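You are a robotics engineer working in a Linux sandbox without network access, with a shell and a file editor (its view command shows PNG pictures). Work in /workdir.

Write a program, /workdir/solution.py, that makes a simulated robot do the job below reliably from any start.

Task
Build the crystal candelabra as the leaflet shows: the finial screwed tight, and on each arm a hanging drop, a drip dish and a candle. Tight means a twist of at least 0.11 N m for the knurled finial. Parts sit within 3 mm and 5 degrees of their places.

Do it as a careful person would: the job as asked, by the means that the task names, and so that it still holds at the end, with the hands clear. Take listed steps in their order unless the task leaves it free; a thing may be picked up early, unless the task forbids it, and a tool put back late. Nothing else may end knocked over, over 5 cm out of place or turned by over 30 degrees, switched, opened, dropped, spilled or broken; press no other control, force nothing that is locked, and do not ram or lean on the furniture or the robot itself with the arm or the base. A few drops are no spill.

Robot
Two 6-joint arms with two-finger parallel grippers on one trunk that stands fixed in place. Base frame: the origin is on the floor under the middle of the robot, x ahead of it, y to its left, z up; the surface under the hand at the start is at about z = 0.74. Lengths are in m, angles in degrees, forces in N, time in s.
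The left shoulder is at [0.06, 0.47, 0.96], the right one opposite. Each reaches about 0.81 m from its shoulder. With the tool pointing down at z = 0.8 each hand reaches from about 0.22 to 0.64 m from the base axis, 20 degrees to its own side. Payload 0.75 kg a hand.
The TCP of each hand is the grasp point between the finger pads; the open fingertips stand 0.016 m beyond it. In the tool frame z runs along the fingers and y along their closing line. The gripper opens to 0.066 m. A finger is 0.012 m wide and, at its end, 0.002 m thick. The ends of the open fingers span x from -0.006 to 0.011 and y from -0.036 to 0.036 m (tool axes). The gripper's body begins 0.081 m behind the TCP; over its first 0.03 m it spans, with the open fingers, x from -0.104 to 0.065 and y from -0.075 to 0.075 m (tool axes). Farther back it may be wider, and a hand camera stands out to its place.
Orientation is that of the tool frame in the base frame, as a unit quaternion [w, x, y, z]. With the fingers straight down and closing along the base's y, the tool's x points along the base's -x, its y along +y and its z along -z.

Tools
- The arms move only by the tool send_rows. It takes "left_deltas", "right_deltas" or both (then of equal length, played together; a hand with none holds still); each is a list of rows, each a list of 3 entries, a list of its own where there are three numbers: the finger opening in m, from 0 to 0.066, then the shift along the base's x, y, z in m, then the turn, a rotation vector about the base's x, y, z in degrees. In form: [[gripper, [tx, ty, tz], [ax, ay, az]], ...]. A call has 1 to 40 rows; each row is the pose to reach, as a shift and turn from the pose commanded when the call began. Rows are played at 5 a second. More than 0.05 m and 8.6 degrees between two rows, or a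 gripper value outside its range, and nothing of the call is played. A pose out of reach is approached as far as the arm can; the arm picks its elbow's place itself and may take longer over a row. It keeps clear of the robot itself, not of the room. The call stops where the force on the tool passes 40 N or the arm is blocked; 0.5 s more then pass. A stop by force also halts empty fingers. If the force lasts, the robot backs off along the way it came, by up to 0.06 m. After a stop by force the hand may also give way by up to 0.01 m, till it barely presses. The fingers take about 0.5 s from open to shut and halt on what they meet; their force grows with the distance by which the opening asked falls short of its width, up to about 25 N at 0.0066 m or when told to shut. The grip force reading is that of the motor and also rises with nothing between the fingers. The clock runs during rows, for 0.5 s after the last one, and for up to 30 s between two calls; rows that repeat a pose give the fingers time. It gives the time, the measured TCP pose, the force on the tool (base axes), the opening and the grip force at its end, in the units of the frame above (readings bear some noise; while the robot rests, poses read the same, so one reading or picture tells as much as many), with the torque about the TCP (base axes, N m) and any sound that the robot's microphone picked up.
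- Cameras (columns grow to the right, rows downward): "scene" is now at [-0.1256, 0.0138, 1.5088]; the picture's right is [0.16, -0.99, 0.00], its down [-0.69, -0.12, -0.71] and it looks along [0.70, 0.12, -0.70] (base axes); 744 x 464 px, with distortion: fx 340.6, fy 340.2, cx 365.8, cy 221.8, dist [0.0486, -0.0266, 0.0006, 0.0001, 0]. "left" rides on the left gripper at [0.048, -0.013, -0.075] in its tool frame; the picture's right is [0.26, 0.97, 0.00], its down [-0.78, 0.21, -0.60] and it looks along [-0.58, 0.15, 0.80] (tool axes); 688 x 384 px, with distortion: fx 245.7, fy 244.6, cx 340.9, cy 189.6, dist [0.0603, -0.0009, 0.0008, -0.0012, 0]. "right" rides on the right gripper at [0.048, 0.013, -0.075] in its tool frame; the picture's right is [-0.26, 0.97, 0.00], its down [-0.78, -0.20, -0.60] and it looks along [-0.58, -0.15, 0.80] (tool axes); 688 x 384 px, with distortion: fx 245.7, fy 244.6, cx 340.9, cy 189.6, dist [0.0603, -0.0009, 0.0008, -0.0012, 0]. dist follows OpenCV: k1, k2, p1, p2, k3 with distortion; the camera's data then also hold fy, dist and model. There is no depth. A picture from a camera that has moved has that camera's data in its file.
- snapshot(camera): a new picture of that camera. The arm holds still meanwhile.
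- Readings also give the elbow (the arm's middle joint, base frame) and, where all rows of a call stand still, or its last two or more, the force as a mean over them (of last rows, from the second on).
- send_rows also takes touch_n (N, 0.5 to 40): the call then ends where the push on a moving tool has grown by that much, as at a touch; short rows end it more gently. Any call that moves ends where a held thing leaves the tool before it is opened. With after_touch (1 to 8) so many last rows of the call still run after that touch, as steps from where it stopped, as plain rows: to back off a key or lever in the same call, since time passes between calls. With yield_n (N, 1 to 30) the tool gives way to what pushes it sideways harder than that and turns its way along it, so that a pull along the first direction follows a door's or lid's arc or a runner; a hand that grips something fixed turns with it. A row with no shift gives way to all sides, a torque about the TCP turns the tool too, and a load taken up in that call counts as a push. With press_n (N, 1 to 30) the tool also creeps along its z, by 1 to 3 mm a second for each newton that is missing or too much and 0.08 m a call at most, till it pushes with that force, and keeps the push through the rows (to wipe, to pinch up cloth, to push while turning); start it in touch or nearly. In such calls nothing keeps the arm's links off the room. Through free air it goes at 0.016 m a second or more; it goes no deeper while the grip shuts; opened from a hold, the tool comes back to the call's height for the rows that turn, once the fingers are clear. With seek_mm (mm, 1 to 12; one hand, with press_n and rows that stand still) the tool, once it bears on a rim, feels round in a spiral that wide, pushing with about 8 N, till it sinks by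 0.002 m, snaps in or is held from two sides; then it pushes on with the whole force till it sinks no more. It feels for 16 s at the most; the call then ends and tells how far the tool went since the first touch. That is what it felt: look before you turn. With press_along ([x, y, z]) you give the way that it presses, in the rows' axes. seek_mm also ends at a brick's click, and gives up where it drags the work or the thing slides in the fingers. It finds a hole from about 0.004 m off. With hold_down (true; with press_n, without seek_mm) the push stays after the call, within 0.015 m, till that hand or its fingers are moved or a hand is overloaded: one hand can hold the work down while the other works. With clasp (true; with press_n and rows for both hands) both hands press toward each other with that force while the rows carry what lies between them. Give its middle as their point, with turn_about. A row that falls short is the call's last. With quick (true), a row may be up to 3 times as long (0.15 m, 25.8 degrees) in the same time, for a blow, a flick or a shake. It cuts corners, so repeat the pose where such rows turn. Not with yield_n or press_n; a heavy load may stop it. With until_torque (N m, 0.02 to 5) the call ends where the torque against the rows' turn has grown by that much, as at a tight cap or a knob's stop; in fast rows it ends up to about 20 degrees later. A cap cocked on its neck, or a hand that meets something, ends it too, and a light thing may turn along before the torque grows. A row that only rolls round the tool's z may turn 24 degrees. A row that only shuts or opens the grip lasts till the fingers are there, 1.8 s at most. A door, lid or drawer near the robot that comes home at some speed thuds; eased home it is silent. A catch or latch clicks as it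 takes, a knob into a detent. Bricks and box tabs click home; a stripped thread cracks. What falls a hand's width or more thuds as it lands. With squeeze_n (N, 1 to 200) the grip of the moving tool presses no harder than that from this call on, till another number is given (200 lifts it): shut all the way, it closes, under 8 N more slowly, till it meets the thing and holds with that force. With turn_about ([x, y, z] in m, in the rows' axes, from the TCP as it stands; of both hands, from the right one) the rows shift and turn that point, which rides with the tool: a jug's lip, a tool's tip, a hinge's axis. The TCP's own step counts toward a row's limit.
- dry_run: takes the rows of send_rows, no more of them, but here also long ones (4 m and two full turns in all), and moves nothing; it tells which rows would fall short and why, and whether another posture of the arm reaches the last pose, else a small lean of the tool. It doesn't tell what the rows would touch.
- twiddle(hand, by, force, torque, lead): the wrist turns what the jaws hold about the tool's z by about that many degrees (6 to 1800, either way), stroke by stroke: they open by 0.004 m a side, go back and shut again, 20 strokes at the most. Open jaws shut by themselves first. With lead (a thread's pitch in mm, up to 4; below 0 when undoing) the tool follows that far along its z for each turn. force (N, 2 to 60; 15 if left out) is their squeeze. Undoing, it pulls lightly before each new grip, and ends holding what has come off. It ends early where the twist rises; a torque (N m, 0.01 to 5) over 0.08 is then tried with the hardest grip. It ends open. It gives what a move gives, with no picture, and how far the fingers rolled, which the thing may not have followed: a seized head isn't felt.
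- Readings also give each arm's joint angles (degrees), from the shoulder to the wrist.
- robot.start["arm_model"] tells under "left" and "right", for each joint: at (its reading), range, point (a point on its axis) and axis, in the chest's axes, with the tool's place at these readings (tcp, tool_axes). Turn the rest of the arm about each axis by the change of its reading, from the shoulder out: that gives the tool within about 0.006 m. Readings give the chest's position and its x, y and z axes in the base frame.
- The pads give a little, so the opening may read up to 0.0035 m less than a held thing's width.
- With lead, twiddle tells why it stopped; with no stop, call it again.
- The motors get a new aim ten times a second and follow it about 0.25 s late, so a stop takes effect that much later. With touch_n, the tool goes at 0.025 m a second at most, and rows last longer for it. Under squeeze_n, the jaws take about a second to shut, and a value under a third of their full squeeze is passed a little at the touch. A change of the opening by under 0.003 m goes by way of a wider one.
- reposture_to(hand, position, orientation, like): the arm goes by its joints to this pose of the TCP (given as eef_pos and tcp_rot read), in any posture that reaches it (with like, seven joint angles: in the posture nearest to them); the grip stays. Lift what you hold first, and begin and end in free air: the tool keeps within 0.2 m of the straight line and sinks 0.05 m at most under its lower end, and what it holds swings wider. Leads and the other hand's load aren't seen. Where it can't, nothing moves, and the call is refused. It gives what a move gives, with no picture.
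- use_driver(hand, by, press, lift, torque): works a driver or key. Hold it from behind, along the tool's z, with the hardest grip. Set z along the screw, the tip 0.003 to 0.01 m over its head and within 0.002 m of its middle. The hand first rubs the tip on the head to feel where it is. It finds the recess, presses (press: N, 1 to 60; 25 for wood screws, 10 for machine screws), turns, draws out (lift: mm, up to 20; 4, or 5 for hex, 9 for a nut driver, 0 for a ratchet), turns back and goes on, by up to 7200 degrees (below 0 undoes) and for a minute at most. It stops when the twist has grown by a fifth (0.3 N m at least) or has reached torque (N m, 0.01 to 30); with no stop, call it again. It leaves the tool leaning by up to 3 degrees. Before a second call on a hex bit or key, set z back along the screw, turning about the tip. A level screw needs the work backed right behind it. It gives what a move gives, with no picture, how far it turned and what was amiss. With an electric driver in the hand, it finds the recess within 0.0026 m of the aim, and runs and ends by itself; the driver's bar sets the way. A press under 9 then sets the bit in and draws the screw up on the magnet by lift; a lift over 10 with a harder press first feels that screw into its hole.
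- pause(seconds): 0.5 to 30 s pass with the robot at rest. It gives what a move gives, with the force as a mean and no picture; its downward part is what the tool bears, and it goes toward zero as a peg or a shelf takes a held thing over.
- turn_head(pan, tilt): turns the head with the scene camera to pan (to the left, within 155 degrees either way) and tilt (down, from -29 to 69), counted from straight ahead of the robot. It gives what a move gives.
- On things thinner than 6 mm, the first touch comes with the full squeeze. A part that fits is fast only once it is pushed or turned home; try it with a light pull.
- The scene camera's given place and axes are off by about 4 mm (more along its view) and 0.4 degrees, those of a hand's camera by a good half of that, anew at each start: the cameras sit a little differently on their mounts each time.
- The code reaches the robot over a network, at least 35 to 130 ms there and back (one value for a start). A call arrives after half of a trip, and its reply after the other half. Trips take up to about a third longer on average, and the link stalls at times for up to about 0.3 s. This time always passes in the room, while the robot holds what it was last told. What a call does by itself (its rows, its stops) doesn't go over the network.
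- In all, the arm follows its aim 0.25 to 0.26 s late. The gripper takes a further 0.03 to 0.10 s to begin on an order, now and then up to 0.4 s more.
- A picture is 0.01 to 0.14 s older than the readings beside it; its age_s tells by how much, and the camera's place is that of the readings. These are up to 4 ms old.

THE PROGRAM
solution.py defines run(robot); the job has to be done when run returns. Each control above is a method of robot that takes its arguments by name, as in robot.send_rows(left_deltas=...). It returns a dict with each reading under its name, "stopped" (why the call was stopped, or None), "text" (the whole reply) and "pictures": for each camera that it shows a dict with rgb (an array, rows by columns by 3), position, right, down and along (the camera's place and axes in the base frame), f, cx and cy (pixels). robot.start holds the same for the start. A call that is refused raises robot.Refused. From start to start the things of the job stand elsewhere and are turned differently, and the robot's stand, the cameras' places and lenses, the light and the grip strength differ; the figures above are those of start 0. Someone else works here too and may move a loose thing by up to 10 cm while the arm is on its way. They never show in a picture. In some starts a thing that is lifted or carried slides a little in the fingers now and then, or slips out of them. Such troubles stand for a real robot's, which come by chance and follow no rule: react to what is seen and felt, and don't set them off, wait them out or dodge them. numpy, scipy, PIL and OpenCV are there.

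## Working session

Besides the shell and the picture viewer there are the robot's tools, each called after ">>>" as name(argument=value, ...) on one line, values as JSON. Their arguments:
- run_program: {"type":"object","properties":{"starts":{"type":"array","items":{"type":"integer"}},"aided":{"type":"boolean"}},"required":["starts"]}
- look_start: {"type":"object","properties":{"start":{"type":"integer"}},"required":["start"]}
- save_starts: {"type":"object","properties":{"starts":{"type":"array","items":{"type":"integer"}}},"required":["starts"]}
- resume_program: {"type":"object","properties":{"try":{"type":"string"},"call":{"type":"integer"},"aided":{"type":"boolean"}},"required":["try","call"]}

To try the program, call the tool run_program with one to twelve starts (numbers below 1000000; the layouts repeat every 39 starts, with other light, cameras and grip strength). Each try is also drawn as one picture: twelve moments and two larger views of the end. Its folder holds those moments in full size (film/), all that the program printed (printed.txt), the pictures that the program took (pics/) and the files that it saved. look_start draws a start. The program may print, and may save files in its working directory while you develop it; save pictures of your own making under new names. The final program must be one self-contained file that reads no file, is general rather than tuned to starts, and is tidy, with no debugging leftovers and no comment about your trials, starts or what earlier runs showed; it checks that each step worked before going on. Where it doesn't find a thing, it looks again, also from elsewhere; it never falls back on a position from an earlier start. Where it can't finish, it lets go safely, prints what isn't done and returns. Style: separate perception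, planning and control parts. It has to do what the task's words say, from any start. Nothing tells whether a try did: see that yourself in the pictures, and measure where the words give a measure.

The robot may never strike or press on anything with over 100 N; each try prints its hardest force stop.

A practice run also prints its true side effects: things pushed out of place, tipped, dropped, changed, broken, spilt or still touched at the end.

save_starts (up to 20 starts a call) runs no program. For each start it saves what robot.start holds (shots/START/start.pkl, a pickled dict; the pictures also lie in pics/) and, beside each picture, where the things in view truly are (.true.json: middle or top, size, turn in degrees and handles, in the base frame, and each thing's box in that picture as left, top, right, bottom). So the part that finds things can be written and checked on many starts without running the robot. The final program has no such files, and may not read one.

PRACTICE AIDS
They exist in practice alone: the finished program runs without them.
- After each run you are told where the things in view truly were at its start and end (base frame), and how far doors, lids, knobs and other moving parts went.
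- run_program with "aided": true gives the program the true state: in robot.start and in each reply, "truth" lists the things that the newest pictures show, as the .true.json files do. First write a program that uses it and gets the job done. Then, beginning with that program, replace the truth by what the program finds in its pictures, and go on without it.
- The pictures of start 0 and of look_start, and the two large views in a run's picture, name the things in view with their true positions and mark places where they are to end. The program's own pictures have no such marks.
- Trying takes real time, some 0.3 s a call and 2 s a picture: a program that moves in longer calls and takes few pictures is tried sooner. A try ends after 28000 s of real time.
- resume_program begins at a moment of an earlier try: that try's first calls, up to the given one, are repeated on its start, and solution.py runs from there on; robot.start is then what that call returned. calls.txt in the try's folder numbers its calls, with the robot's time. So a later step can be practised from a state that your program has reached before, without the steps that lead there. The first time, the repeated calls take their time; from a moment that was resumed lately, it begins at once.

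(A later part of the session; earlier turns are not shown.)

```bash
cd /workdir; cat src/80_job.py src/60_control.py
```

```text
# ======================================================================================================================
# The job
# ======================================================================================================================


class Job:
    """The leaflet's steps in their order. Each move is chosen anew from what is then known, so a setback undoes little."""
    SETBACKS, MOVES = 16, 70  # allowed between two parts that get done
    MENDINGS, SLIDES = 3, 8  # allowed for one seat, and for the stand

    def __init__(self, robot):
        self.skills = Skills(robot)
        self.world, self.planner = self.skills.world, self.skills.planner
        self.known_seats, self.slides = {}, 0
        self.passes = self.relays = 0  # hand-overs since the part was taken up, and times that it was set down again
        self.site_ready = self.tight = self.checked = False

    @property
    def stand(self):
        return self.world.all(STAND)[0]

    def seats(self, kind):
        bases = [self.stand] if kind in (COLUMN, FINIAL, ARM) else [seat.part for seat in self.seats(ARM) if seat.part]
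        places = SOCKETS if kind is ARM else [SEATS[kind]]
        return [seat for base in bases
                for seat in self.known_seats.setdefault((kind, base), [Seat(kind, base, place) for place in places])]

    def undone(self):
        """How many parts of each kind are not known to sit right."""
        counts = {kind: kind.count - sum(seat.done for seat in self.seats(kind)) if self.world.all(STAND) else kind.count
                  for kind in PARTS}
        counts[FINIAL] |= not self.tight
        return {kind: count for kind, count in counts.items() if count}

    def holder(self):
        return next((hand for hand in self.skills.hands.values() if hand.load is not None), None)

    def build(self):
        least, moves, setbacks = np.inf, 0, 0
        while self.undone() or not self.checked:
            if sum(self.undone().values()) < least:
                least, moves, setbacks, self.relays = sum(self.undone().values()), 0, 0, 0
            if moves == self.MOVES or setbacks == self.SETBACKS:
                raise Setback("the next step failed too often")
            moves += 1
            try:
                self.take_stock()
                self.move()
            except (Setback, np.linalg.LinAlgError) as setback:
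                print(f"Trying again, as {setback}.")
                setbacks += 1
                for hand in self.skills.hands.values():
                    hand.troubles += 1

    def take_stock(self):
        """Notices parts that have left a hand or a seat and things that were moved, and looks for lost ones."""
        for hand in self.skills.hands.values():
            if hand.load is not None and hand.limb.opening < hand.width - 0.002:
                self.skills.check_load(hand)
        if self.stand.misses:
            before = self.stand.frame
            self.skills.find_stand_again(self.stand)
            if length((self.stand.frame - before)[:3, 3]) > 0.006:
                self.planner.site, self.site_ready = None, False
        for body in self.planner.loose(*PARTS):
            if body.misses > 1:
                self.skills.forget(body)
        if self.skills.lost_at and self.holder() is None:
            self.skills.hunt([])
        if self.planner.site is None:
            self.planner.site = self.planner.stand_goal(self.stand, self.undone())

    def move(self):
        if not self.site_ready:
            self.prepare_site()
        elif self.undone():
            self.work_on(next(iter(self.undone())))
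        else:
            self.check_all()

    def prepare_site(self):
        """One move toward having the stand where the hands reach all round it, with no parts lying under its arms."""
        planner, stand = self.planner, self.stand
        if self.slides == self.SLIDES or length((planner.site - stand.frame)[:2, 3]) < 0.009:
            planner.site = stand.frame
        obstacles = planner.in_the_way(stand, planner.site) or planner.overshadowed()
        if planner.site is stand.frame and not obstacles:
            self.site_ready = True
        elif self.holder() is not None:
            self.skills.set_down(self.holder())
        elif obstacles := obstacles or planner.hindrances(lambda skip: min_cost(planner.stand_holds(stand, planner.site, skip)), [stand]):
            self.fetch(obstacles[:1], [])
        else:
            self.slides += 1
            self.skills.slide_stand(stand, planner.site, planner.stand_holds(stand, planner.site))

    def work_on(self, kind):
        """One move toward getting a kind of part mounted."""
        hand, free = self.holder(), [seat for seat in self.seats(kind) if seat.part is None]
        doubtful = [seat for seat in self.seats(kind) if seat.part is not None and not seat.done]
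        if hand is not None and hand.load.kind is kind and free and hand.load.misses <= 3:
            self.deliver(hand, free)
        elif hand is not None:
            self.skills.set_down(hand)
        elif doubtful:
            self.settle(doubtful[0])
        elif not free:
            self.skills.screw(self.seats(FINIAL)[0])
            self.tight = True
        elif self.planner.loose(kind):
            self.fetch(self.planner.loose(kind), free)
        else:
            self.skills.hunt([])
            if not self.planner.loose(kind):
                raise Setback(f"no loose {kind.name} was in sight")

    def fetch(self, bodies, seats):
        """Takes up one of these parts. Before that, makes sure how they lie, and clears other parts or the stand away."""
        hindrances = all(body.sure for body in bodies) and self.planner.hindering(bodies)
        if hindrances:
            bodies, seats = hindrances[-1:], []
        if not all(body.sure for body in bodies):
            return self.skills.examine(next(body for body in bodies if not body.sure))
        site = self.planner.freeing_site(self.stand, bodies, self.undone()) if self.slides < self.SLIDES else None
        if site is not None:
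            self.planner.site, self.site_ready = site, False
        else:
            self.passes = 0
            self.skills.take(bodies, seats)

    def deliver(self, hand, seats):
        """Puts the held part in, or changes the grasp on it by a hand-over or by way of the table, whichever is cheapest."""
        planner, limb, body = self.planner, hand.limb, hand.load
        choices = planner.deliveries(limb, body, hand.grasp, seats)
        direct = choices[0].cost + 1.5 * hand.troubles if choices else np.inf
        passing, plan = HANDOVER_COST - 1 + 1.5 * self.passes, None
        if direct > passing + 2:
            worth = planner.worth(body.kind, seats, planner.solids(limb), 1)[planner.other(limb)]
            plan = planner.handover(limb, body, worth) if direct > passing + 1 + worth.min() or not choices else None
        passing += plan[0].cost if plan else np.inf
        places = planner.resting_places(limb, body, seats) if min(direct, passing) > RELAY_COST + 3 * self.relays else []
        if places and places[0].cost + 2 + 3 * self.relays < min(direct, passing):
            self.relays += 1
            self.skills.set_down(hand, places)
        elif passing < direct:
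            self.passes += 1
            self.skills.pass_on(hand, *plan)
        else:
            self.skills.put(hand, choices)

    def settle(self, seat):
        """Looks again at a part that was not seen to sit right, and works it in again if need be."""
        if self.skills.confirm(seat) or seat.kind is FINIAL and not self.tight:
            seat.done = True
        elif seat.mendings == self.MENDINGS:
            print(f"A {seat.kind.name} goes in no farther; it may not sit quite right.")
            seat.done = True
        elif seat.kind is FINIAL:
            seat.mendings, seat.done, self.tight = seat.mendings + 1, True, False
        else:
            above = self.seats(PARTS[PARTS.index(seat.kind) + 1]) if seat.kind in (COLUMN, ARM, DISH) else []
            self.skills.mend(seat, not any(other.part for other in above))

    def check_all(self):
        """A last look round the candelabra; whatever does not show where it belongs gets a closer one."""
        seats, pictures = [seat for kind in PARTS for seat in self.seats(kind)], []
        for arm in [seat.part for seat in self.seats(ARM)]:
            point = apply(arm.frame, (SEATS[DISH] + SEATS[DROP])[:3, 3] / 2)
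            pictures += self.skills.inspect(point, 0.2, 2, [], *[seat.part for seat in seats if arm in (seat.base, seat.part)])
        for seat in seats:
            seat.done = evident(seat.part, pictures, 2) and (seat.filled or seat.mendings == self.MENDINGS)
        self.checked = True

    def wind_up(self):
        """Sets down what is still held, and takes both hands clear."""
        for _ in range(4):
            with suppress(Setback):
                if self.holder() is not None:
                    self.skills.set_down(self.holder())
        with suppress(Setback):
            self.skills.park(*self.skills.hands.values())


def run(robot):
    job = Job(robot)
    try:
        job.skills.hunt([job.skills.wake()])
        job.build()
        print("The candelabra is built.")
    except Setback as setback:
        print(f"Stopped, as {setback}. Not done:", ", ".join(f"{count} x {kind.name}" for kind, count in job.undone().items()))
    job.wind_up()


# ======================================================================================================================
# Control
# ======================================================================================================================


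class Setback(Exception):
    """A step did not work out; the job looks again and tries anew."""


def tool_reading(reply, side):
    return pose(reply[f"{side}_eef_pos"], Rotation.from_quat(np.roll(reply[f"{side}_tcp_rot"], -1)).as_matrix())


def posture_reading(reply, side):
    return joints_for(side, tool_reading(reply, side))[0], reply[f"{side}_opening"]


class Hand:
    """Moves one arm along joint paths and to precise frames, and works its gripper."""

    def __init__(self, rig, side):
        self.rig, self.side, self.limb = rig, side, rig.world.limbs[side]
        self.command, self.opening = self.limb.joints, WIDE_OPEN
        self.grasp, self.width = None, 0.0  # how the fingers last shut on something, and their opening then
        self.troubles = 0  # setbacks with what they hold
        start = rig.robot.start
        rig.world.mount_camera(side, inverse(tool_reading(start, side)) @ given_frame(start["pictures"][side]))

    @property
    def load(self):
        return self.rig.world.held_by(self.limb)

    def aim(self, joints, directions=0):
        """The command at which the joints come to rest here, when they arrive in these directions."""
        return joints + lead(self.side, joints, directions, self.load.kind.weight if self.load else 0)

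    def play(self, commands, **options):
        """Sends joint commands as rows; returns why the robot stopped, or None."""
        frames, reason = list(forward(self.side, np.array(commands))), None
        while frames and reason is None:
            origin, rows = forward(self.side, self.command), []
            while frames and len(rows) < 40 and (not rows or length(rows[-1][2]) < 140):
                step = difference(frames.pop(0), origin)
                rows.append([float(self.opening), step[:3].tolist(), np.degrees(step[3:]).tolist()])
            reply = self.rig.call("send_rows", **{f"{self.side}_deltas": rows}, **options)
            self.command, reason = commands[-len(frames) - 1], reply["stopped"]
            if reason is not None or "commanded pose is now" in reply["text"]:
                self.jump(self.aim(self.limb.joints))
        return reason

    def jump(self, joints):
        """Goes through free air by an absolute command, after which the command is known for sure."""
        tool, self.command = forward(self.side, joints), self.limb.joints
        self.rig.call("reposture_to", hand=self.side, position=tool[:3, 3].tolist(), like=np.insert(joints, 2, 0).tolist(),
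                      orientation=np.roll(Rotation.from_matrix(tool[:3, :3]).as_quat(), 1).tolist())
        self.command = joints

    def drive(self, commands):
        reason = self.play(commands)
        if reason is not None:
            raise Setback(f"the {self.side} arm stopped: {reason}")

    def follow(self, path, pace=0.035):
        """Leads the joints through the postures, at most pace metres a row, allowing for their friction."""
        last, commands, directions = self.limb.joints, [self.command], np.zeros(6)
        for goal in path:
            way = np.where(np.abs(goal - last) > 0.01, np.sign(goal - last), directions)
            if (way != directions).any():
                commands += between(self.side, commands[-1], self.aim(last, 0.8 * way), 0.04)
            commands += between(self.side, self.aim(last, way), self.aim(goal, way), pace)
            last, directions = goal, way
        self.drive(commands[1:] + commands[-1:] * 2 + [self.aim(last)])

    def postures(self, tools):
        """The postures that take the true tool through these close-lying frames."""
        path, room = self.limb.joints_for(np.array(tools))
        if room.min() < -3.5 or np.abs(np.diff(np.r_[[self.limb.joints], path], axis=0)).max() > 30:
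            raise Setback(f"the {self.side} arm cannot reach along the line")
        return path

    def slide(self, tool, pace=0.008):
        """Moves the true tool along a straight line to this frame."""
        start = self.limb.frame
        step = difference(tool, start)
        count = 1 + int(max(length(step[:3]) / 0.016, length(step[3:]) / 0.1))
        self.follow(self.postures([nudged(start, step * k / count) for k in range(1, count + 1)]), pace)

    def miss(self, tool, point=PAD):
        """How far a point of the tool is from where it would be with the tool at that frame."""
        return apply(self.limb.frame, point) - apply(tool, point)

    def settle(self, tool, tolerance, point=PAD, loose=np.zeros(3)):
        """Brings a point of the tool to its place; errors along the loose direction count less."""
        for _ in range(2):
            error = self.miss(tool, point)
            if length(error - 0.7 * loose * (error @ loose)) < tolerance and length(difference(self.limb.frame, tool)[3:]) < 0.014:
                return
            self.slide(tool)

    def press(self, tools, point, forces):
        """Leads the tool through close-lying frames while a point of its load pushes with a force at each."""
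        path = self.postures([turned_about(tool, rotation(np.cross(tool[:3, :3] @ (point - PAD), force) / PAD_STIFFNESS),
                                           apply(tool, PAD)) for tool, force in zip(tools, forces)])
        strains = np.array([strain(self.side, joints, point, force) for joints, force in zip(path, forces)])
        ways = np.clip(np.gradient(np.r_[[self.limb.joints], path + strains], axis=0)[1:] / 0.04, -1, 1)
        commands = [self.aim(joints, way) + extra for joints, way, extra in zip(path, ways, strains)]
        steps = zip([self.command] + commands, commands + commands[-1:])
        self.drive([row for start, goal in steps for row in between(self.side, start, goal, 0.02)])

    def haul(self, tool, force):
        """Draws a heavy thing toward this tool frame, with a force to spare for its friction; True if the arm stopped."""
        goal = self.postures([tool])[0]
        command = self.aim(goal, np.clip((goal - self.limb.joints) / 0.3, -1, 1)) + strain(self.side, goal, PAD, force)
        return self.play(between(self.side, self.command, command, 0.007)) is not None

    def roll(self, degrees, pace, push, **options):
        """Turns the wrist clockwise as the hand sees it, while it pushes along its axis; returns why it stopped early, or None."""
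        turns = np.linspace(0, degrees * handedness(self.side), int(abs(degrees) / pace) + 2)[1:]
        start = self.command + strain(self.side, self.limb.joints, PAD, push * self.limb.frame[:3, 2])
        return self.play(list(start + np.outer(turns, np.eye(6)[5])), **options)

    def rest(self):
        """Takes the pull off the joints, so that nothing springs when the fingers open."""
        self.play(between(self.side, self.command, self.aim(self.limb.joints), 0.02))

    def grip(self, opening, **options):
        self.opening = opening
        self.play([self.command] * 2, **options)


def between(side, start, goal, pace):
    """Postures from start to goal, so close that the tool moves at most pace metres and 6 degrees between two."""
    frames = forward(side, np.linspace(start, goal, 9))
    steps = np.array([difference(b, a) for a, b in zip(frames, frames[1:])])
    rows = 8 * max(np.linalg.norm(steps[:, :3], axis=1).max() / pace, np.linalg.norm(steps[:, 3:], axis=1).max() / 0.1,
                   np.abs(goal - start).max() / 80)
    return list(np.linspace(start, goal, int(np.ceil(rows)) + 1)[1:]) or [goal]


class Rig:
    """The robot's calls, with every reading passed on to the world estimate."""

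    def __init__(self, robot):
        self.robot = robot
        self.world = World({side: posture_reading(robot.start, side) for side in SIDES})
        self.hands = {side: Hand(self, side) for side in SIDES}

    def call(self, name, **arguments):
        try:
            reply = getattr(self.robot, name)(**arguments)
        except self.robot.Refused as refusal:
            raise Setback(f"the robot refused a move ({refusal})") from refusal
        self.world.set_postures({side: posture_reading(reply, side) for side in SIDES})
        return reply

    def picture(self, camera):
        data = self.robot.snapshot(camera=camera)["pictures"][camera]
        if camera not in self.world.cameras:
            self.world.mount_camera(camera, given_frame(data))
        return Picture(camera, data, self.world.postures())
```

```bash
cd /workdir; cat src/32_world.py
```

```text
# ======================================================================================================================
# Perception: one estimate of the arms' errors, the cameras' mounts and the places of all things
# ======================================================================================================================


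def spread_of(shift, turn):
    """A 6 x 6 covariance from standard deviations in mm and degrees, each one value or three."""
    return np.diag(np.r_[np.broadcast_to(shift, 3) * MM, np.radians(np.broadcast_to(turn, 3))] ** 2)


def turned_spread(spread, turn):
    both = np.kron(np.eye(2), turn)
    return both @ spread @ both.T


def lever(offset):
    """Carries a small shift and turn to a point at that offset."""
    return np.block([[np.eye(3), -skew(offset)], [np.zeros((3, 3)), np.eye(3)]])


@dataclass(eq=False)
class Body:
    """A thing or a camera, placed on its parent: another body, a limb, or the room if None."""
    kind: Kind
    local: np.ndarray
    parent: object = None
    slots: slice = None
    misses: int = 0  # pictures in a row that should have shown it there and did not
    sure: bool = False  # whether it is certain which way round it lies

    @property
    def frame(self):
        return self.local if self.parent is None else self.parent.frame @ self.local

    @property
    def middle(self):
        return apply(self.frame, self.kind.mesh.middle)

    @property
    def root(self):
        return self.parent.root if isinstance(self.parent, Body) else self.parent or self

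    def correct(self, error):
        self.local = nudged(self.local, error)

    def motion(self, point, size):
        """How the estimate's errors shift and turn this body, taken at a point: a 6 x size matrix."""
        rows = np.zeros((6, size)) if self.parent is None else self.parent.motion(point, size)
        axes = np.eye(3) if self.parent is None else self.parent.frame[:3, :3]
        rows[:, self.slots] = lever(point - self.frame[:3, 3]) @ np.kron(np.eye(2), axes)
        return rows


class Limb:
    """An arm as it truly stands: its readings, the joints' zero errors, its base's shift and a little play."""
    PLAY = spread_of(0.5, 0.15)
    SPREAD = block_diag(np.diag(np.radians([1.0, 0.4, 0.5, 3.2, 1.8, 1.5]) ** 2), 0.005 ** 2 * np.eye(3), PLAY)

    def __init__(self, side, joints, opening):
        self.side, self.joints, self.opening = side, joints, opening
        self.zeros, self.base, self.play, self.slots = np.zeros(6), np.zeros(3), np.zeros(6), None

    @property
    def frame(self):
        return nudged(self.linkage(self.joints)[0], self.play)

    def linkage(self, joints):
        tools, elbows = linkage(self.side, joints + self.zeros)
        return shifted(tools, self.base), elbows + self.base

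    def joints_for(self, tools):
        """The readings at which the tool is truly at these frames, and their room to the limits."""
        joints = joints_for(self.side, pose(tools[..., :3, 3] - self.base - self.play[:3],
                                            rotation(-self.play[3:]) @ tools[..., :3, :3]))[0]
        bend = joints[..., 2] - STRETCHED
        return joints - self.zeros, np.min([joint_room(joints - self.zeros), bend, 0.6 * bend], axis=0)

    def spheres(self, joints, opening):
        """The centres and radii of spheres over gripper and forearm, for an array of postures."""
        tools, elbows = self.linkage(joints)
        hand = hand_spheres(opening)
        centres = apply(tools, hand[:, :3])
        forearm = centres[..., -1:, :] + (elbows[..., None, :] - centres[..., -1:, :]) * np.linspace(0.13, 1, 7)[:, None]
        return np.concatenate([centres, forearm], axis=-2), np.r_[hand[:, 3], [0.04] * 7]

    def correct(self, error):
        self.zeros, self.base, self.play = self.zeros + np.degrees(error[:6]), self.base + error[6:9], self.play + error[9:]

    def motion(self, point, size):
        tools = self.linkage(self.joints + np.r_[np.zeros((1, 6)), 0.01 * np.eye(6)])[0]
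        by_joint = np.array([difference(tool, tools[0]) for tool in tools[1:]]).T / np.radians(0.01)
        rows = np.zeros((6, size))
        rows[:, self.slots] = lever(point - tools[0, :3, 3]) @ np.c_[by_joint, np.eye(6)[:, :3], np.eye(6)]
        return rows


def finger_mesh(opening, margin=0.0):
    """Both fingers in the tool frame; with a margin, also their knuckles."""
    def section(z):
        x0, x1, y0, y1 = np.array(finger_section(z * MM)) / MM + np.array([-1, 1, -0.4, 1]) * margin
        return [(x1, y1, z), (x0, y0 + 0.45 * (y1 - y0), z), (x0, y0, z), (x1, y0, z)]
    pieces = [skin([section(-55), section(14.2 + margin), np.mean(section(14.2 + margin), axis=0) + np.zeros((4, 3))], SHADE)]
    if margin:
        pieces.append(box((-20, 26), (4, 35), (-70, -35), SHADE))
    pieces = [(vertices + [0, opening / MM / 2, 0], faces, material) for vertices, faces, material in pieces]
    return Mesh(*pieces, *[(vertices * [1, -1, 1], faces[:, ::-1], material) for vertices, faces, material in pieces])


@dataclass
class Sighting:
    view: View
    fit: Fit
    rows: np.ndarray  # how the estimate's errors move the body before the camera
    floor: np.ndarray  # the spread that even a perfect fit leaves


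def evident(body, pictures, least):
    """Whether at least so many pictures show the body where it is believed to be, and few speak against it."""
    told = Counter(picture.testimony.get(body) for picture in pictures)
    return told[1] >= least and told[1] > 2 * told[-1]


def disputed(body, pictures):
    return any(picture.testimony.get(body) == -1 for picture in pictures)


class World:
    """A Kalman filter over limbs, cameras and things, fed with model fits in pictures."""

    def __init__(self, postures):
        self.covariance = np.zeros((0, 0))
        self.nodes, self.bodies, self.cameras = [], [], {}
        self.limbs = {side: self.enrol(Limb(side, *postures[side]), Limb.SPREAD) for side in SIDES}

    def enrol(self, node, spread):
        node.slots = slice(len(self.covariance), len(self.covariance) + len(spread))
        self.covariance = block_diag(self.covariance, spread)
        self.nodes.append(node)
        return node

    def mount_camera(self, name, local):
        spread = spread_of(4.5, 0.45) if name == "scene" else spread_of(2.0, 0.25)
        self.cameras[name] = self.enrol(Body(None, local, self.limbs.get(name)), spread)

    def add(self, kind, frame, spread):
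        self.bodies.append(self.enrol(Body(kind, frame), spread))
        return self.bodies[-1]

    def remove(self, body):
        for child in [other for other in self.bodies if other.parent is body]:
            self.attach(child, None)
        self.bodies.remove(body)

    def held_by(self, limb):
        return next((body for body in self.bodies if body.parent is limb), None)

    def all(self, *kinds):
        return [body for body in self.bodies if body.kind in kinds]

    def missing(self, kind):
        return kind.count - len(self.all(kind))

    def crowded(self, kind, frame):
        """Whether a part at this frame would be inside another part or the table."""
        points = apply(frame, kind.core)
        return points[:, 2].min() < TABLE - 0.005 or any(
            (body.kind.distance(apply(inverse(body.frame), points)) < 0.002).mean() > 0.15 for body in self.all(STAND, *PARTS))

    def floor(self, points):
        """The height of table or board under each point."""
        on_board = [(np.abs(apply(inverse(board.frame), points)[..., :2]) < BOARD_HALF).all(-1)
                    for board in self.all(ARM_BOARD, CANDLE_BOARD)]
        return np.where(np.any(on_board, axis=0), BOARD_TOP, TABLE)

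    def on_the_table(self, points):
        """Whether points are surely over the table: within the reach of both boards, front to back and side to side."""
        corners = [apply(board.frame, board.kind.mesh.vertices)[:, :2] for board in self.all(ARM_BOARD, CANDLE_BOARD)]
        low, high = np.array([each.min(0) for each in corners]), np.array([each.max(0) for each in corners])
        return ((points[..., :2] > (low[:, 0].max(), low[:, 1].min())) & (points[..., :2] < (high[:, 0].min(), high[:, 1].max()))).all(-1)

    def near_the_work(self, points):
        corners = np.concatenate([apply(body.frame, body.kind.mesh.vertices) for body in self.all(STAND, ARM_BOARD, CANDLE_BOARD)])
        return ((points > corners.min(0) - 0.24) & (points < corners.max(0) + 0.24)).all(-1)

    def relative_motion(self, node, reference, point):
        size = len(self.covariance)
        return node.motion(point, size) - (0 if reference is None else reference.motion(point, size))

    def fuse(self, rows, information, pull, floor):
        shared = self.covariance @ rows.T
        gain = shared @ np.linalg.inv(np.eye(len(rows)) + information @ (rows @ shared + floor))
        error = gain @ pull
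        self.covariance -= gain @ information @ shared.T
        self.covariance = (self.covariance + self.covariance.T) / 2
        for node in self.nodes:
            node.correct(error[node.slots])

    def loosen(self, body, spread):
        """The body may have moved on its parent by that much, in the room's axes and about its middle."""
        axes = np.eye(3) if body.parent is None else body.parent.frame[:3, :3]
        carry = lever(body.frame[:3, 3] - body.middle)
        self.covariance[body.slots, body.slots] += turned_spread(carry @ spread @ carry.T, axes.T)

    @staticmethod
    def play(body, pivot, spread):
        """The spread of a movement of the body, given at a pivot frame and in its axes, as loosen takes it."""
        carry = lever(body.middle - pivot[:3, 3])
        return carry @ turned_spread(spread, pivot[:3, :3]) @ carry.T

    def grip(self, limb, body, grasp):
        """The shutting fingers have drawn the gripped stretch into their middle plane, and now carry the body."""
        self.attach(body, limb)
        self.loosen(body, self.play(body, limb.frame @ pose(PAD), spread_of([0.6, 2.5, 0.6], [3, 1.5, 2.5])))
        spot, closing = apply(body.frame @ grasp.frame, PAD), limb.frame[:3, 1]
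        axis = body.frame[:3, :3] @ grasp.axis
        rows = block_diag(closing, np.cross(axis, closing)) @ self.relative_motion(body, limb, spot)
        information = np.diag([0.0004 ** -2, 0.02 ** -2])
        self.fuse(rows, information, information @ [closing @ (limb.frame[:3, 3] - spot), -closing @ axis], 0)

    def place(self, body, local, spread, pivot=np.zeros(3)):
        """Forgets what was known of the body's place on its parent: it is now here, within a spread about a point of it."""
        body.local, carry = local, lever(-pivot)
        self.covariance[body.slots] = self.covariance[:, body.slots] = 0
        self.covariance[body.slots, body.slots] = turned_spread(carry @ spread @ carry.T, local[:3, :3])

    def attach(self, body, parent):
        """From now on the body moves with this parent."""
        frame, base = body.frame, np.eye(4) if parent is None else parent.frame
        change = np.eye(len(self.covariance))
        change[body.slots] = np.kron(np.eye(2), base[:3, :3].T) @ self.relative_motion(body, parent, frame[:3, 3])
        self.covariance = change @ self.covariance @ change.T
        body.parent, body.local = parent, inverse(base) @ frame

    def set_postures(self, postures):
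        """New readings; what was known of an arm's play fades with the way that it has gone."""
        for side, (joints, opening) in postures.items():
            limb = self.limbs[side]
            kept = np.exp(-np.abs(joints - limb.joints).max() / 30)
            play = slice(limb.slots.stop - 6, limb.slots.stop)
            self.covariance[play] *= kept
            self.covariance[:, play] *= kept
            self.covariance[play, play] += (1 - kept ** 2) * Limb.PLAY
            limb.joints, limb.opening, limb.play = joints, opening, kept * limb.play

    def postures(self):
        return {side: (limb.joints, limb.opening) for side, limb in self.limbs.items()}

    def view(self, picture, without=()):
        """The picture with the camera and the things where they are now believed to have been."""
        camera = self.cameras[picture.camera]
        solids = [(body, body.kind.mesh, body.frame) for body in self.bodies if body not in without]
        balls, frame = [], camera.local
        for side, (joints, opening) in picture.postures.items():
            limb = self.limbs[side]
            tool = limb.frame if np.array_equal(joints, limb.joints) else limb.linkage(joints)[0]
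            if camera.parent is limb:
                frame = tool @ camera.local
                solids.append((limb, finger_mesh(opening, 1.2), tool))
            else:
                balls.append(np.c_[limb.spheres(joints, opening)])
        return View(picture, frame, solids, np.concatenate(balls))

    def sighting(self, view, body, slack):
        """Fits a body that may have moved by the slack."""
        camera, radius = self.cameras[view.picture.camera], body.kind.mesh.radius
        view.frame, view.to_camera = camera.frame, inverse(camera.frame)
        sight = body.middle - view.frame[:3, 3]
        floor = turned_spread(spread_of(length(sight) * np.array([0.8, 0.8, 1.5 + 0.25 / radius]), 0.012 / radius),
                              aligning(Z, sight))
        rows = self.relative_motion(body, camera, body.middle)
        fit = fit_model(body.kind, body.frame, rows @ self.covariance @ rows.T + 4 * floor + slack, [view], body)
        return fit and Sighting(view, fit, rows, floor)

    def surprise(self, sightings):
        """The squared size of the fits' steps, taken together, in units of what was to be expected."""
        rows, step = np.concatenate([each.rows for each in sightings]), np.concatenate([each.fit.step for each in sightings])
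        information = block_diag(*[each.fit.information for each in sightings])
        spread = rows @ self.covariance @ rows.T + 4 * block_diag(*[each.floor for each in sightings])
        return step @ information @ np.linalg.solve(np.eye(len(step)) + spread @ information, step)

    def measure(self, views, body, slack):
        """Fits a body in views of one moment, and learns from the sound fits; of two that disagree, from the richer one."""
        sightings = [each for each in (self.sighting(view, body, slack) for view in views) if each]
        sound = [each for each in sightings if each.fit.sound]
        if any(self.surprise([each]) > 12 for each in sound):
            self.loosen(body, slack)
        if len(sound) > 1 and self.surprise(sound) > 20 + max(self.surprise([each]) for each in sound):
            sound = [max(sound, key=lambda each: each.fit.support * each.fit.points)]
        if sound:
            self.fuse(np.concatenate([each.rows for each in sound]), block_diag(*[each.fit.information for each in sound]),
                      np.concatenate([each.fit.pull for each in sound]),
                      block_diag(*[each.floor + np.diag((0.1 * each.fit.step) ** 2) for each in sound]))
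            for view in views:
                view.screens[body] = view.facets(body.kind.mesh, body.frame)
        return sightings

    def observe(self, pictures, slacks={}):
        """Learns from fresh pictures of one moment: from the things that show most first, and from those with a slack last."""
        views, shown = {}, Counter()
        for view in map(self.view, pictures):
            for body in self.bodies:
                near = view.picture.camera == "scene" or length(body.middle - view.frame[:3, 3]) - body.kind.mesh.radius < 0.36
                if near and body in view.screens:
                    views.setdefault(body, []).append(view)
                    shown[body] += len(view.outline(body.kind.mesh, body.frame, body, 1))
        steady = []
        for body in sorted(views, key=lambda body: (body in slacks, -shown[body])):
            sightings = self.measure(views[body], body, slacks.get(body, np.zeros((6, 6))))
            if body in slacks and not any(each.fit.sound for each in sightings):
                sightings = self.measure(views[body], body, 12 * slacks[body])
            for each in sightings:
                each.view.picture.testimony[body] = each.fit.testimony
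            body.misses += sum(each.fit.amiss for each in sightings)
            if any(each.fit.sound for each in sightings):
                steady += [body] if body in slacks or isinstance(body.root, Limb) else [body, body.root]
        for body in steady:
            body.misses = 0
        return pictures

    def observe_fingers(self, picture):
        """The fingers' outline tells where the camera sits on its hand."""
        camera = self.cameras[picture.camera]
        fingers = Kind("fingers", finger_mesh(camera.parent.opening), round=False)
        knuckles = [(None, Mesh(box((-20, 26), (-80, 80), (-70, -33), SHADE)), camera.parent.frame)]
        rows = self.relative_motion(camera.parent, camera, apply(camera.parent.frame, fingers.mesh.middle))
        floor = spread_of(0.4, 0.2)
        fit = fit_model(fingers, camera.parent.frame, rows @ self.covariance @ rows.T + floor,
                        [View(picture, camera.frame, knuckles)], fingers)
        if fit is not None and fit.support > 0.35:
            self.fuse(rows, fit.information, fit.pull, floor)
        return fit
```

```bash
cd /workdir; cat src/40_finding.py
```

```text
# ======================================================================================================================
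# Perception: finding things
# ======================================================================================================================

LAYERS = TABLE + CELL * np.arange(0.5, 42)


def find_boards(view):
    """The two blue boards, as (kind, frame); the one with more blocks in the right places is the candle board."""
    warmth = view.picture.warmth
    blue = ramp(np.percentile(warmth, 1) - warmth, -0.2, -0.1)
    plan = view.from_above(blue, BOARD_TOP) > 0.5
    count, labels, stats, _ = cv2.connectedComponentsWithStats(ndimage.binary_opening(plan, iterations=2).astype(np.uint8))
    frames = []
    for label in 1 + np.argsort(-stats[1:, cv2.CC_STAT_AREA])[:2]:
        corners = cv2.boxPoints(cv2.minAreaRect(np.argwhere(labels == label).astype(np.float32))) * CELL + PLAN_CORNER
        short, long = sorted([corners[1] - corners[0], corners[2] - corners[1]], key=length)
        if abs(length(short) - 0.24) < 0.05 and abs(length(long) - 0.32) < 0.06:
            frames.append(pose((*corners.mean(0), TABLE), about(Z, wrapped(heading(long), 180) - 90)))
    if len(frames) < 2:
        return []
    blocks = np.array([holder[:3, 3] + 0.015 * Z for kind in (DROP, CANDLE) for holder in HOLDERS[kind]])
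    frames.sort(key=lambda frame: sample(blue, view.pixels(apply(frame, blocks))[None]).mean())
    return list(zip((CANDLE_BOARD, ARM_BOARD), frames))


def find_leaflet(view):
    """The frame at the middle of the leaflet's lower edge, with z up the card: where paper meets the table."""
    grid = lambda ys, zs: np.array(list(itertools.product([0], ys, zs)))
    across, lean = np.linspace(-0.95, 0.95, 16) * LEAFLET_HALF, about(Y, LEAFLET_LEAN)
    face = grid(across, [0.006, 0.016, 0.03]) @ lean.T
    around = np.r_[grid(across, [0.006, 0.016]) @ about(Y, -90).T,
                   grid(np.array([-1.15, -1.06, 1.06, 1.15]) * LEAFLET_HALF, [0.01, 0.03, 0.05]) @ lean.T]
    places = np.array(list(itertools.product(np.arange(0.5, 0.86, 0.008), np.arange(-0.25, 0.36, 0.02), [TABLE])))
    frames = pose(places[:, None], turns_about(2, np.arange(-18, 19, 3))).reshape(-1, 4, 4)
    warmth = view.picture.warmth
    wood = np.percentile(view.from_above(warmth, TABLE)[100:200, 150:350], 70)
    paper = ramp(wood - warmth, 0.04, 0.16) * ramp(warmth, -0.15, -0.05) * (1 - view.picture.cues[SHADE])
    on, off = (sample(paper, view.pixels(apply(frames, points))).mean(1) for points in (face, around))
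    return frames[np.argmax(on - off)] @ pose(turn=lean)


def find_stand(view):
    """The place on the table where the stand's outline matches best."""
    steps = np.array(list(itertools.product(*[np.arange(-0.05, 0.05, 0.004)] * 2, [0])))
    options = []
    for x, y in itertools.product(np.arange(0.3, 0.71, 0.1), np.arange(-0.4, 0.51, 0.1)):
        line = view.outline(STAND.mesh, pose((x, y, TABLE)))
        if len(line) > 30:
            places = steps + (x, y, TABLE)
            scores = view.likeness(line, view.pixels(places[:, None] + line.points)) / len(line)
            options.append((scores.max(), places[scores.argmax()]))
    return pose(max(options, key=lambda option: option[0])[1])


def socket_turn(views, stand):
    """By how much the stand must be turned for its sockets to lie on the dark spots of the hub, and how dark they are."""
    turns = np.arange(-60, 60, 2.0)
    spots = np.concatenate([apply(socket, np.outer([-0.003, 0, 0.003], X)) for socket in SOCKETS])
    points = apply(stand.frame @ pose(turn=turns_about(2, turns)), spots)
    darkness = np.zeros(len(turns))
    for view in views:
        pixels = view.pixels(points)
        depths = apply(view.to_camera, points)[..., 2]
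        seen = view.picture.shows(pixels) & ~view.hidden(pixels.reshape(-1, 2), depths.ravel(), np.zeros((0, 3, 3)),
                                                         stand).reshape(depths.shape)
        if seen.mean() > 0.5:
            light = sample(view.picture.lab[..., 0], pixels)
            darkness += (seen * (1 - light / np.median(light[seen]))).mean(1)
    return turns[darkness.argmax()], darkness.max()


def arms_turn(view, stand, arms):
    """By how much the stand must be turned for the arms on it to match the picture."""
    def score(turn):
        frames = [stand.frame @ pose(turn=about(Z, turn)) @ arm.local for arm in arms]
        lines = [view.outline(ARM.mesh, frame, arm) for frame, arm in zip(frames, arms)]
        return sum(view.likeness(line, line.pixels[None])[0] for line in lines if len(line))
    half = 60 if len(arms) == 3 else 180
    return max(np.arange(-half, half, 2.0), key=score)


@dataclass
class Verdict:
    weight: float  # above zero if the part may well be there, and the higher the more edges it explains
    merit: float  # from 0 to 1
    fit: Fit


class Search:
    """Finds loose parts: colours in several pictures vote for cells over the table, and edges decide on the poses."""

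    def __init__(self, world, pictures, without=()):
        self.world, self.views = world, [world.view(picture, without) for picture in pictures]
        self.free = [view.picture.valid.astype(np.uint8) for view in self.views]
        for view, free in zip(self.views, self.free):
            pixels = np.moveaxis(np.indices(free.shape)[::-1], 0, -1)
            free[view.picture.rays(pixels) @ view.frame[2, :3] > 0] = 0
            for screen in view.screens.values():
                self.explain(free, *screen)
            for ball in view.balls[view.balls[:, 2] > 0.02]:
                cv2.circle(free, view.picture.project(ball[:3]).astype(int).tolist(),
                           int(view.picture.focal[0] * ball[3] / ball[2]), 0, -1)

    @staticmethod
    def explain(free, facets, materials):
        """Takes the pixels of a known thing out of the vote; parts may lie on the boards."""
        for corners in np.rint(np.clip(facets[materials != BLUE, :, :2], -3e4, 3e4)).astype(np.int32):
            cv2.fillConvexPoly(free, corners, 0)

    def votes(self, material):
        """For each cell, from -1 to 1, how well the pictures agree that it holds an unknown thing of this material."""
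        total = np.zeros((len(LAYERS),) + PLAN_SHAPE + (2,), np.float32)
        for view, free in zip(self.views, self.free):
            cue = view.picture.likely(material)
            image = np.dstack([2 * cue - 1, np.ones_like(cue)]) * cv2.erode(free, np.ones((3, 3), np.uint8))[..., None]
            for layer, height in zip(total, LAYERS):
                layer += view.from_above(image, height)
        votes = total[..., 0] / (total[..., 1] + 1.2)
        if material == CREAM:  # paper and china have the same colour, but are bulky
            votes -= 5 * np.maximum(ndimage.uniform_filter(np.maximum(votes, 0), 19) - 0.12, 0)
        return votes

    def spots(self, votes, most=8):
        """The middles of the densest clusters of votes."""
        cells = np.pad(np.maximum(votes - 0.15, 0), [(0, -size % 3) for size in votes.shape])
        density = ndimage.gaussian_filter(cells.reshape(-1, 3, cells.shape[1] // 3, 3, cells.shape[2] // 3, 3).mean((1, 3, 5)), 0.7)
        peaks = np.argwhere((density == ndimage.maximum_filter(density, 3)) & (density > 0.012))
        peaks = peaks[np.argsort(-density[tuple(peaks.T)])]
        places = np.roll(3 * peaks + 1, -1, axis=1) * CELL + (*PLAN_CORNER, LAYERS[0])
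        return places[self.world.near_the_work(places)][:most]

    def rested(self, kind, frames):
        """Round parts come to lie on what is under them."""
        points = apply(frames, kind.shell)
        return shifted(frames, np.multiply.outer((self.world.floor(points) - points[..., 2]).max(-1), Z)) if kind.round else frames

    def lookalikes(self, kind, frame):
        """Other ways round in which a round part may lie where it seems to be: end for end, and upright."""
        turns, middle = np.array([frame[:3, :3] @ about(X, 180), np.eye(3)]), kind.core.mean(0)
        frames = pose(apply(frame, middle) - turns @ middle, turns)
        return [frames[0], self.rested(kind, frames[1])] if kind.round else []

    def proposals(self, kind, turns, wobble):
        """Poses near these turns that put the part's body into the votes, the best first."""
        votes = self.votes(kind.material)
        spots, core, random = self.spots(votes), kind.core, np.random.default_rng(0)
        if not len(spots):
            return []

        def score(frames):
            points = apply(frames, core)
            cells = np.rint((points - (*PLAN_CORNER, LAYERS[0])) / CELL).astype(int)
            cells = np.clip(np.roll(cells, 1, axis=-1), 0, np.array(votes.shape) - 1)
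            return np.where(points[..., 2] < TABLE - 0.002, -1, votes[tuple(np.moveaxis(cells, -1, 0))]).mean(-1)

        thickest = core[(np.linalg.norm(core - core[:, None], axis=-1) < 0.016).sum(1).argmax()]
        frames = self.rested(kind, pose(spots[:, None] - turns @ thickest, turns).reshape(-1, 4, 4))
        frames = distinct(kind, frames[np.argsort(-score(frames))[:400]], 0.012, 40)
        for size in np.geomspace(1, 0.2, 10):
            steps = random.normal(size=(len(frames), 30, 6)) * size * np.r_[[0.005] * 3, wobble]
            steps[:, 0] = 0
            spins = Rotation.from_rotvec(steps[..., 3:].reshape(-1, 3)).as_matrix().reshape(len(frames), -1, 3, 3)
            turns = spins @ frames[:, None, :3, :3]
            middles = apply(frames, kind.mesh.middle[None])
            trials = self.rested(kind, pose(middles + steps[..., :3] - turns @ kind.mesh.middle, turns))
            frames = trials[np.arange(len(frames)), score(trials).argmax(1)]
        scores = score(frames)
        order = np.argsort(-scores)
        return list(distinct(kind, frames[order[scores[order] > -0.15]], 0.012, 10))

    def verdict(self, kind, guess, spread):
        """The fit from this guess in the nearest views, and how good it is."""
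        middle = apply(guess, kind.mesh.middle)
        views = sorted(self.views, key=lambda view: length(view.frame[:3, 3] - middle) - view.picture.shows(view.pixels(middle)))
        fit = fit_model(kind, guess, spread, views[:5])
        if fit is None:
            return Verdict(-1, 0, None)
        points = apply(fit.frame, kind.shell)
        afloat = ramp(abs((points[:, 2] - self.world.floor(points)).min()), 0.003, 0.008)
        odd = afloat + kind.round * (fit.frame[2, 2] < -0.7) + 2 * ramp(fit.glass, 0.45, 0.15)
        merit = fit.support * fit.colour ** 0.7 * fit.points / (fit.points + 5) * 0.85 ** odd
        return Verdict((merit - 0.4) * fit.points ** 0.3, merit, fit)

    def ranked(self, kind, guesses):
        verdicts = [self.verdict(kind, guess, spread_of(2.5, 0.15 / kind.mesh.radius)) for guess in guesses]
        return sorted([verdict for verdict in verdicts if verdict.weight > 0], key=lambda verdict: -verdict.weight)

    def move(self, body, fit):
        base = np.eye(4) if body.parent is None else body.parent.frame
        self.world.place(body, inverse(base) @ fit.frame, spread_of(0.01, 0.01))
        self.world.loosen(body, spread_of(2.5, 0.06 / body.kind.mesh.radius) + 4 * np.linalg.inv(
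            fit.information + np.linalg.inv(spread_of(5, 5))))

    def accept(self, kind, fit, sure=False):
        if self.world.missing(kind) and not self.world.crowded(kind, fit.frame):
            body = self.world.add(kind, fit.frame, np.eye(6))
            body.sure = sure
            self.move(body, fit)
            for view, free in zip(self.views, self.free):
                if view.may_show(kind.mesh, fit.frame):
                    view.screens[body] = view.facets(kind.mesh, fit.frame)
                    self.explain(free, *view.screens[body])

    def in_holders(self, kind):
        for board in self.world.all(ARM_BOARD if kind is ARM else CANDLE_BOARD):
            for holder in HOLDERS[kind]:
                verdict = self.verdict(kind, board.frame @ holder, spread_of([2, 2, 1], 2))
                if verdict.merit > 0.4:
                    self.accept(kind, verdict.fit, True)

    def anywhere(self, kind, attitude, enough):
        """Takes the fits that explain the most edges first, and tries again with what is left."""
        wanted = None
        while 0 < self.world.missing(kind) != wanted:
            wanted = self.world.missing(kind)
            verdicts = self.ranked(kind, self.proposals(kind, *attitude))
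            verdicts += self.ranked(kind, [frame for verdict in verdicts[:4] for frame in self.lookalikes(kind, verdict.fit.frame)])
            for verdict in sorted(verdicts, key=lambda verdict: -verdict.weight):
                if verdict.merit > enough:
                    self.accept(kind, verdict.fit)

    def reconsider(self, body, guesses, margin=0.0):
        """Moves a known part to a better fit, if one of the guesses leads to one whose merit is higher by the margin.
        Returns the best merit, 0 if the part fits nowhere."""
        verdicts = self.ranked(body.kind, [body.frame, *guesses])
        if not verdicts:
            return 0
        best, body.misses = verdicts[0], 0
        clear = not margin or best.merit > max(self.verdict(body.kind, body.frame, spread_of(1, 1)).merit, 0.4) + margin
        if clear and len(distinct(body.kind, np.array([body.frame, best.fit.frame]), 0.006, 2)) == 2:
            self.move(body, best.fit)
        return best.merit

    def reconsider_loose(self, body):
        middle = body.kind.core.mean(0)
        near = [frame for frame in self.proposals(body.kind, *body.kind.attitudes[0])
                if length(apply(frame - body.frame, middle)) < 0.03]
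        return self.reconsider(body, near + self.lookalikes(body.kind, body.frame))

    def unexplained(self):
        """Spots that have the colour of a missing part."""
        materials = {kind.material for kind in PARTS if self.world.missing(kind)}
        return [spot for material in sorted(materials) for spot in self.spots(self.votes(material), 3)]

    def run(self, enough):
        for kind in HOLDERS:
            if self.world.missing(kind):
                self.in_holders(kind)
        for rarity, kind in itertools.product((0, 1), (ARM, COLUMN, DISH, FINIAL, DROP, CANDLE)):
            if rarity < len(kind.attitudes):
                self.anywhere(kind, kind.attitudes[rarity], enough + 0.08 * rarity)


def distinct(kind, frames, apart, most):
    """The frames, without those that put the part much where an earlier one does."""
    marks = apply(frames, kind.mesh.middle + kind.mesh.radius * (np.array([Z, -Z]) if kind.round else np.r_[np.eye(3), [-X]]))
    chosen, free = [], np.ones(len(frames), bool)
    while free.any() and len(chosen) < most:
        chosen.append(free.argmax())
        free &= np.linalg.norm(marks - marks[chosen[-1]], axis=-1).max(1) > apart
    return frames[chosen]
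```

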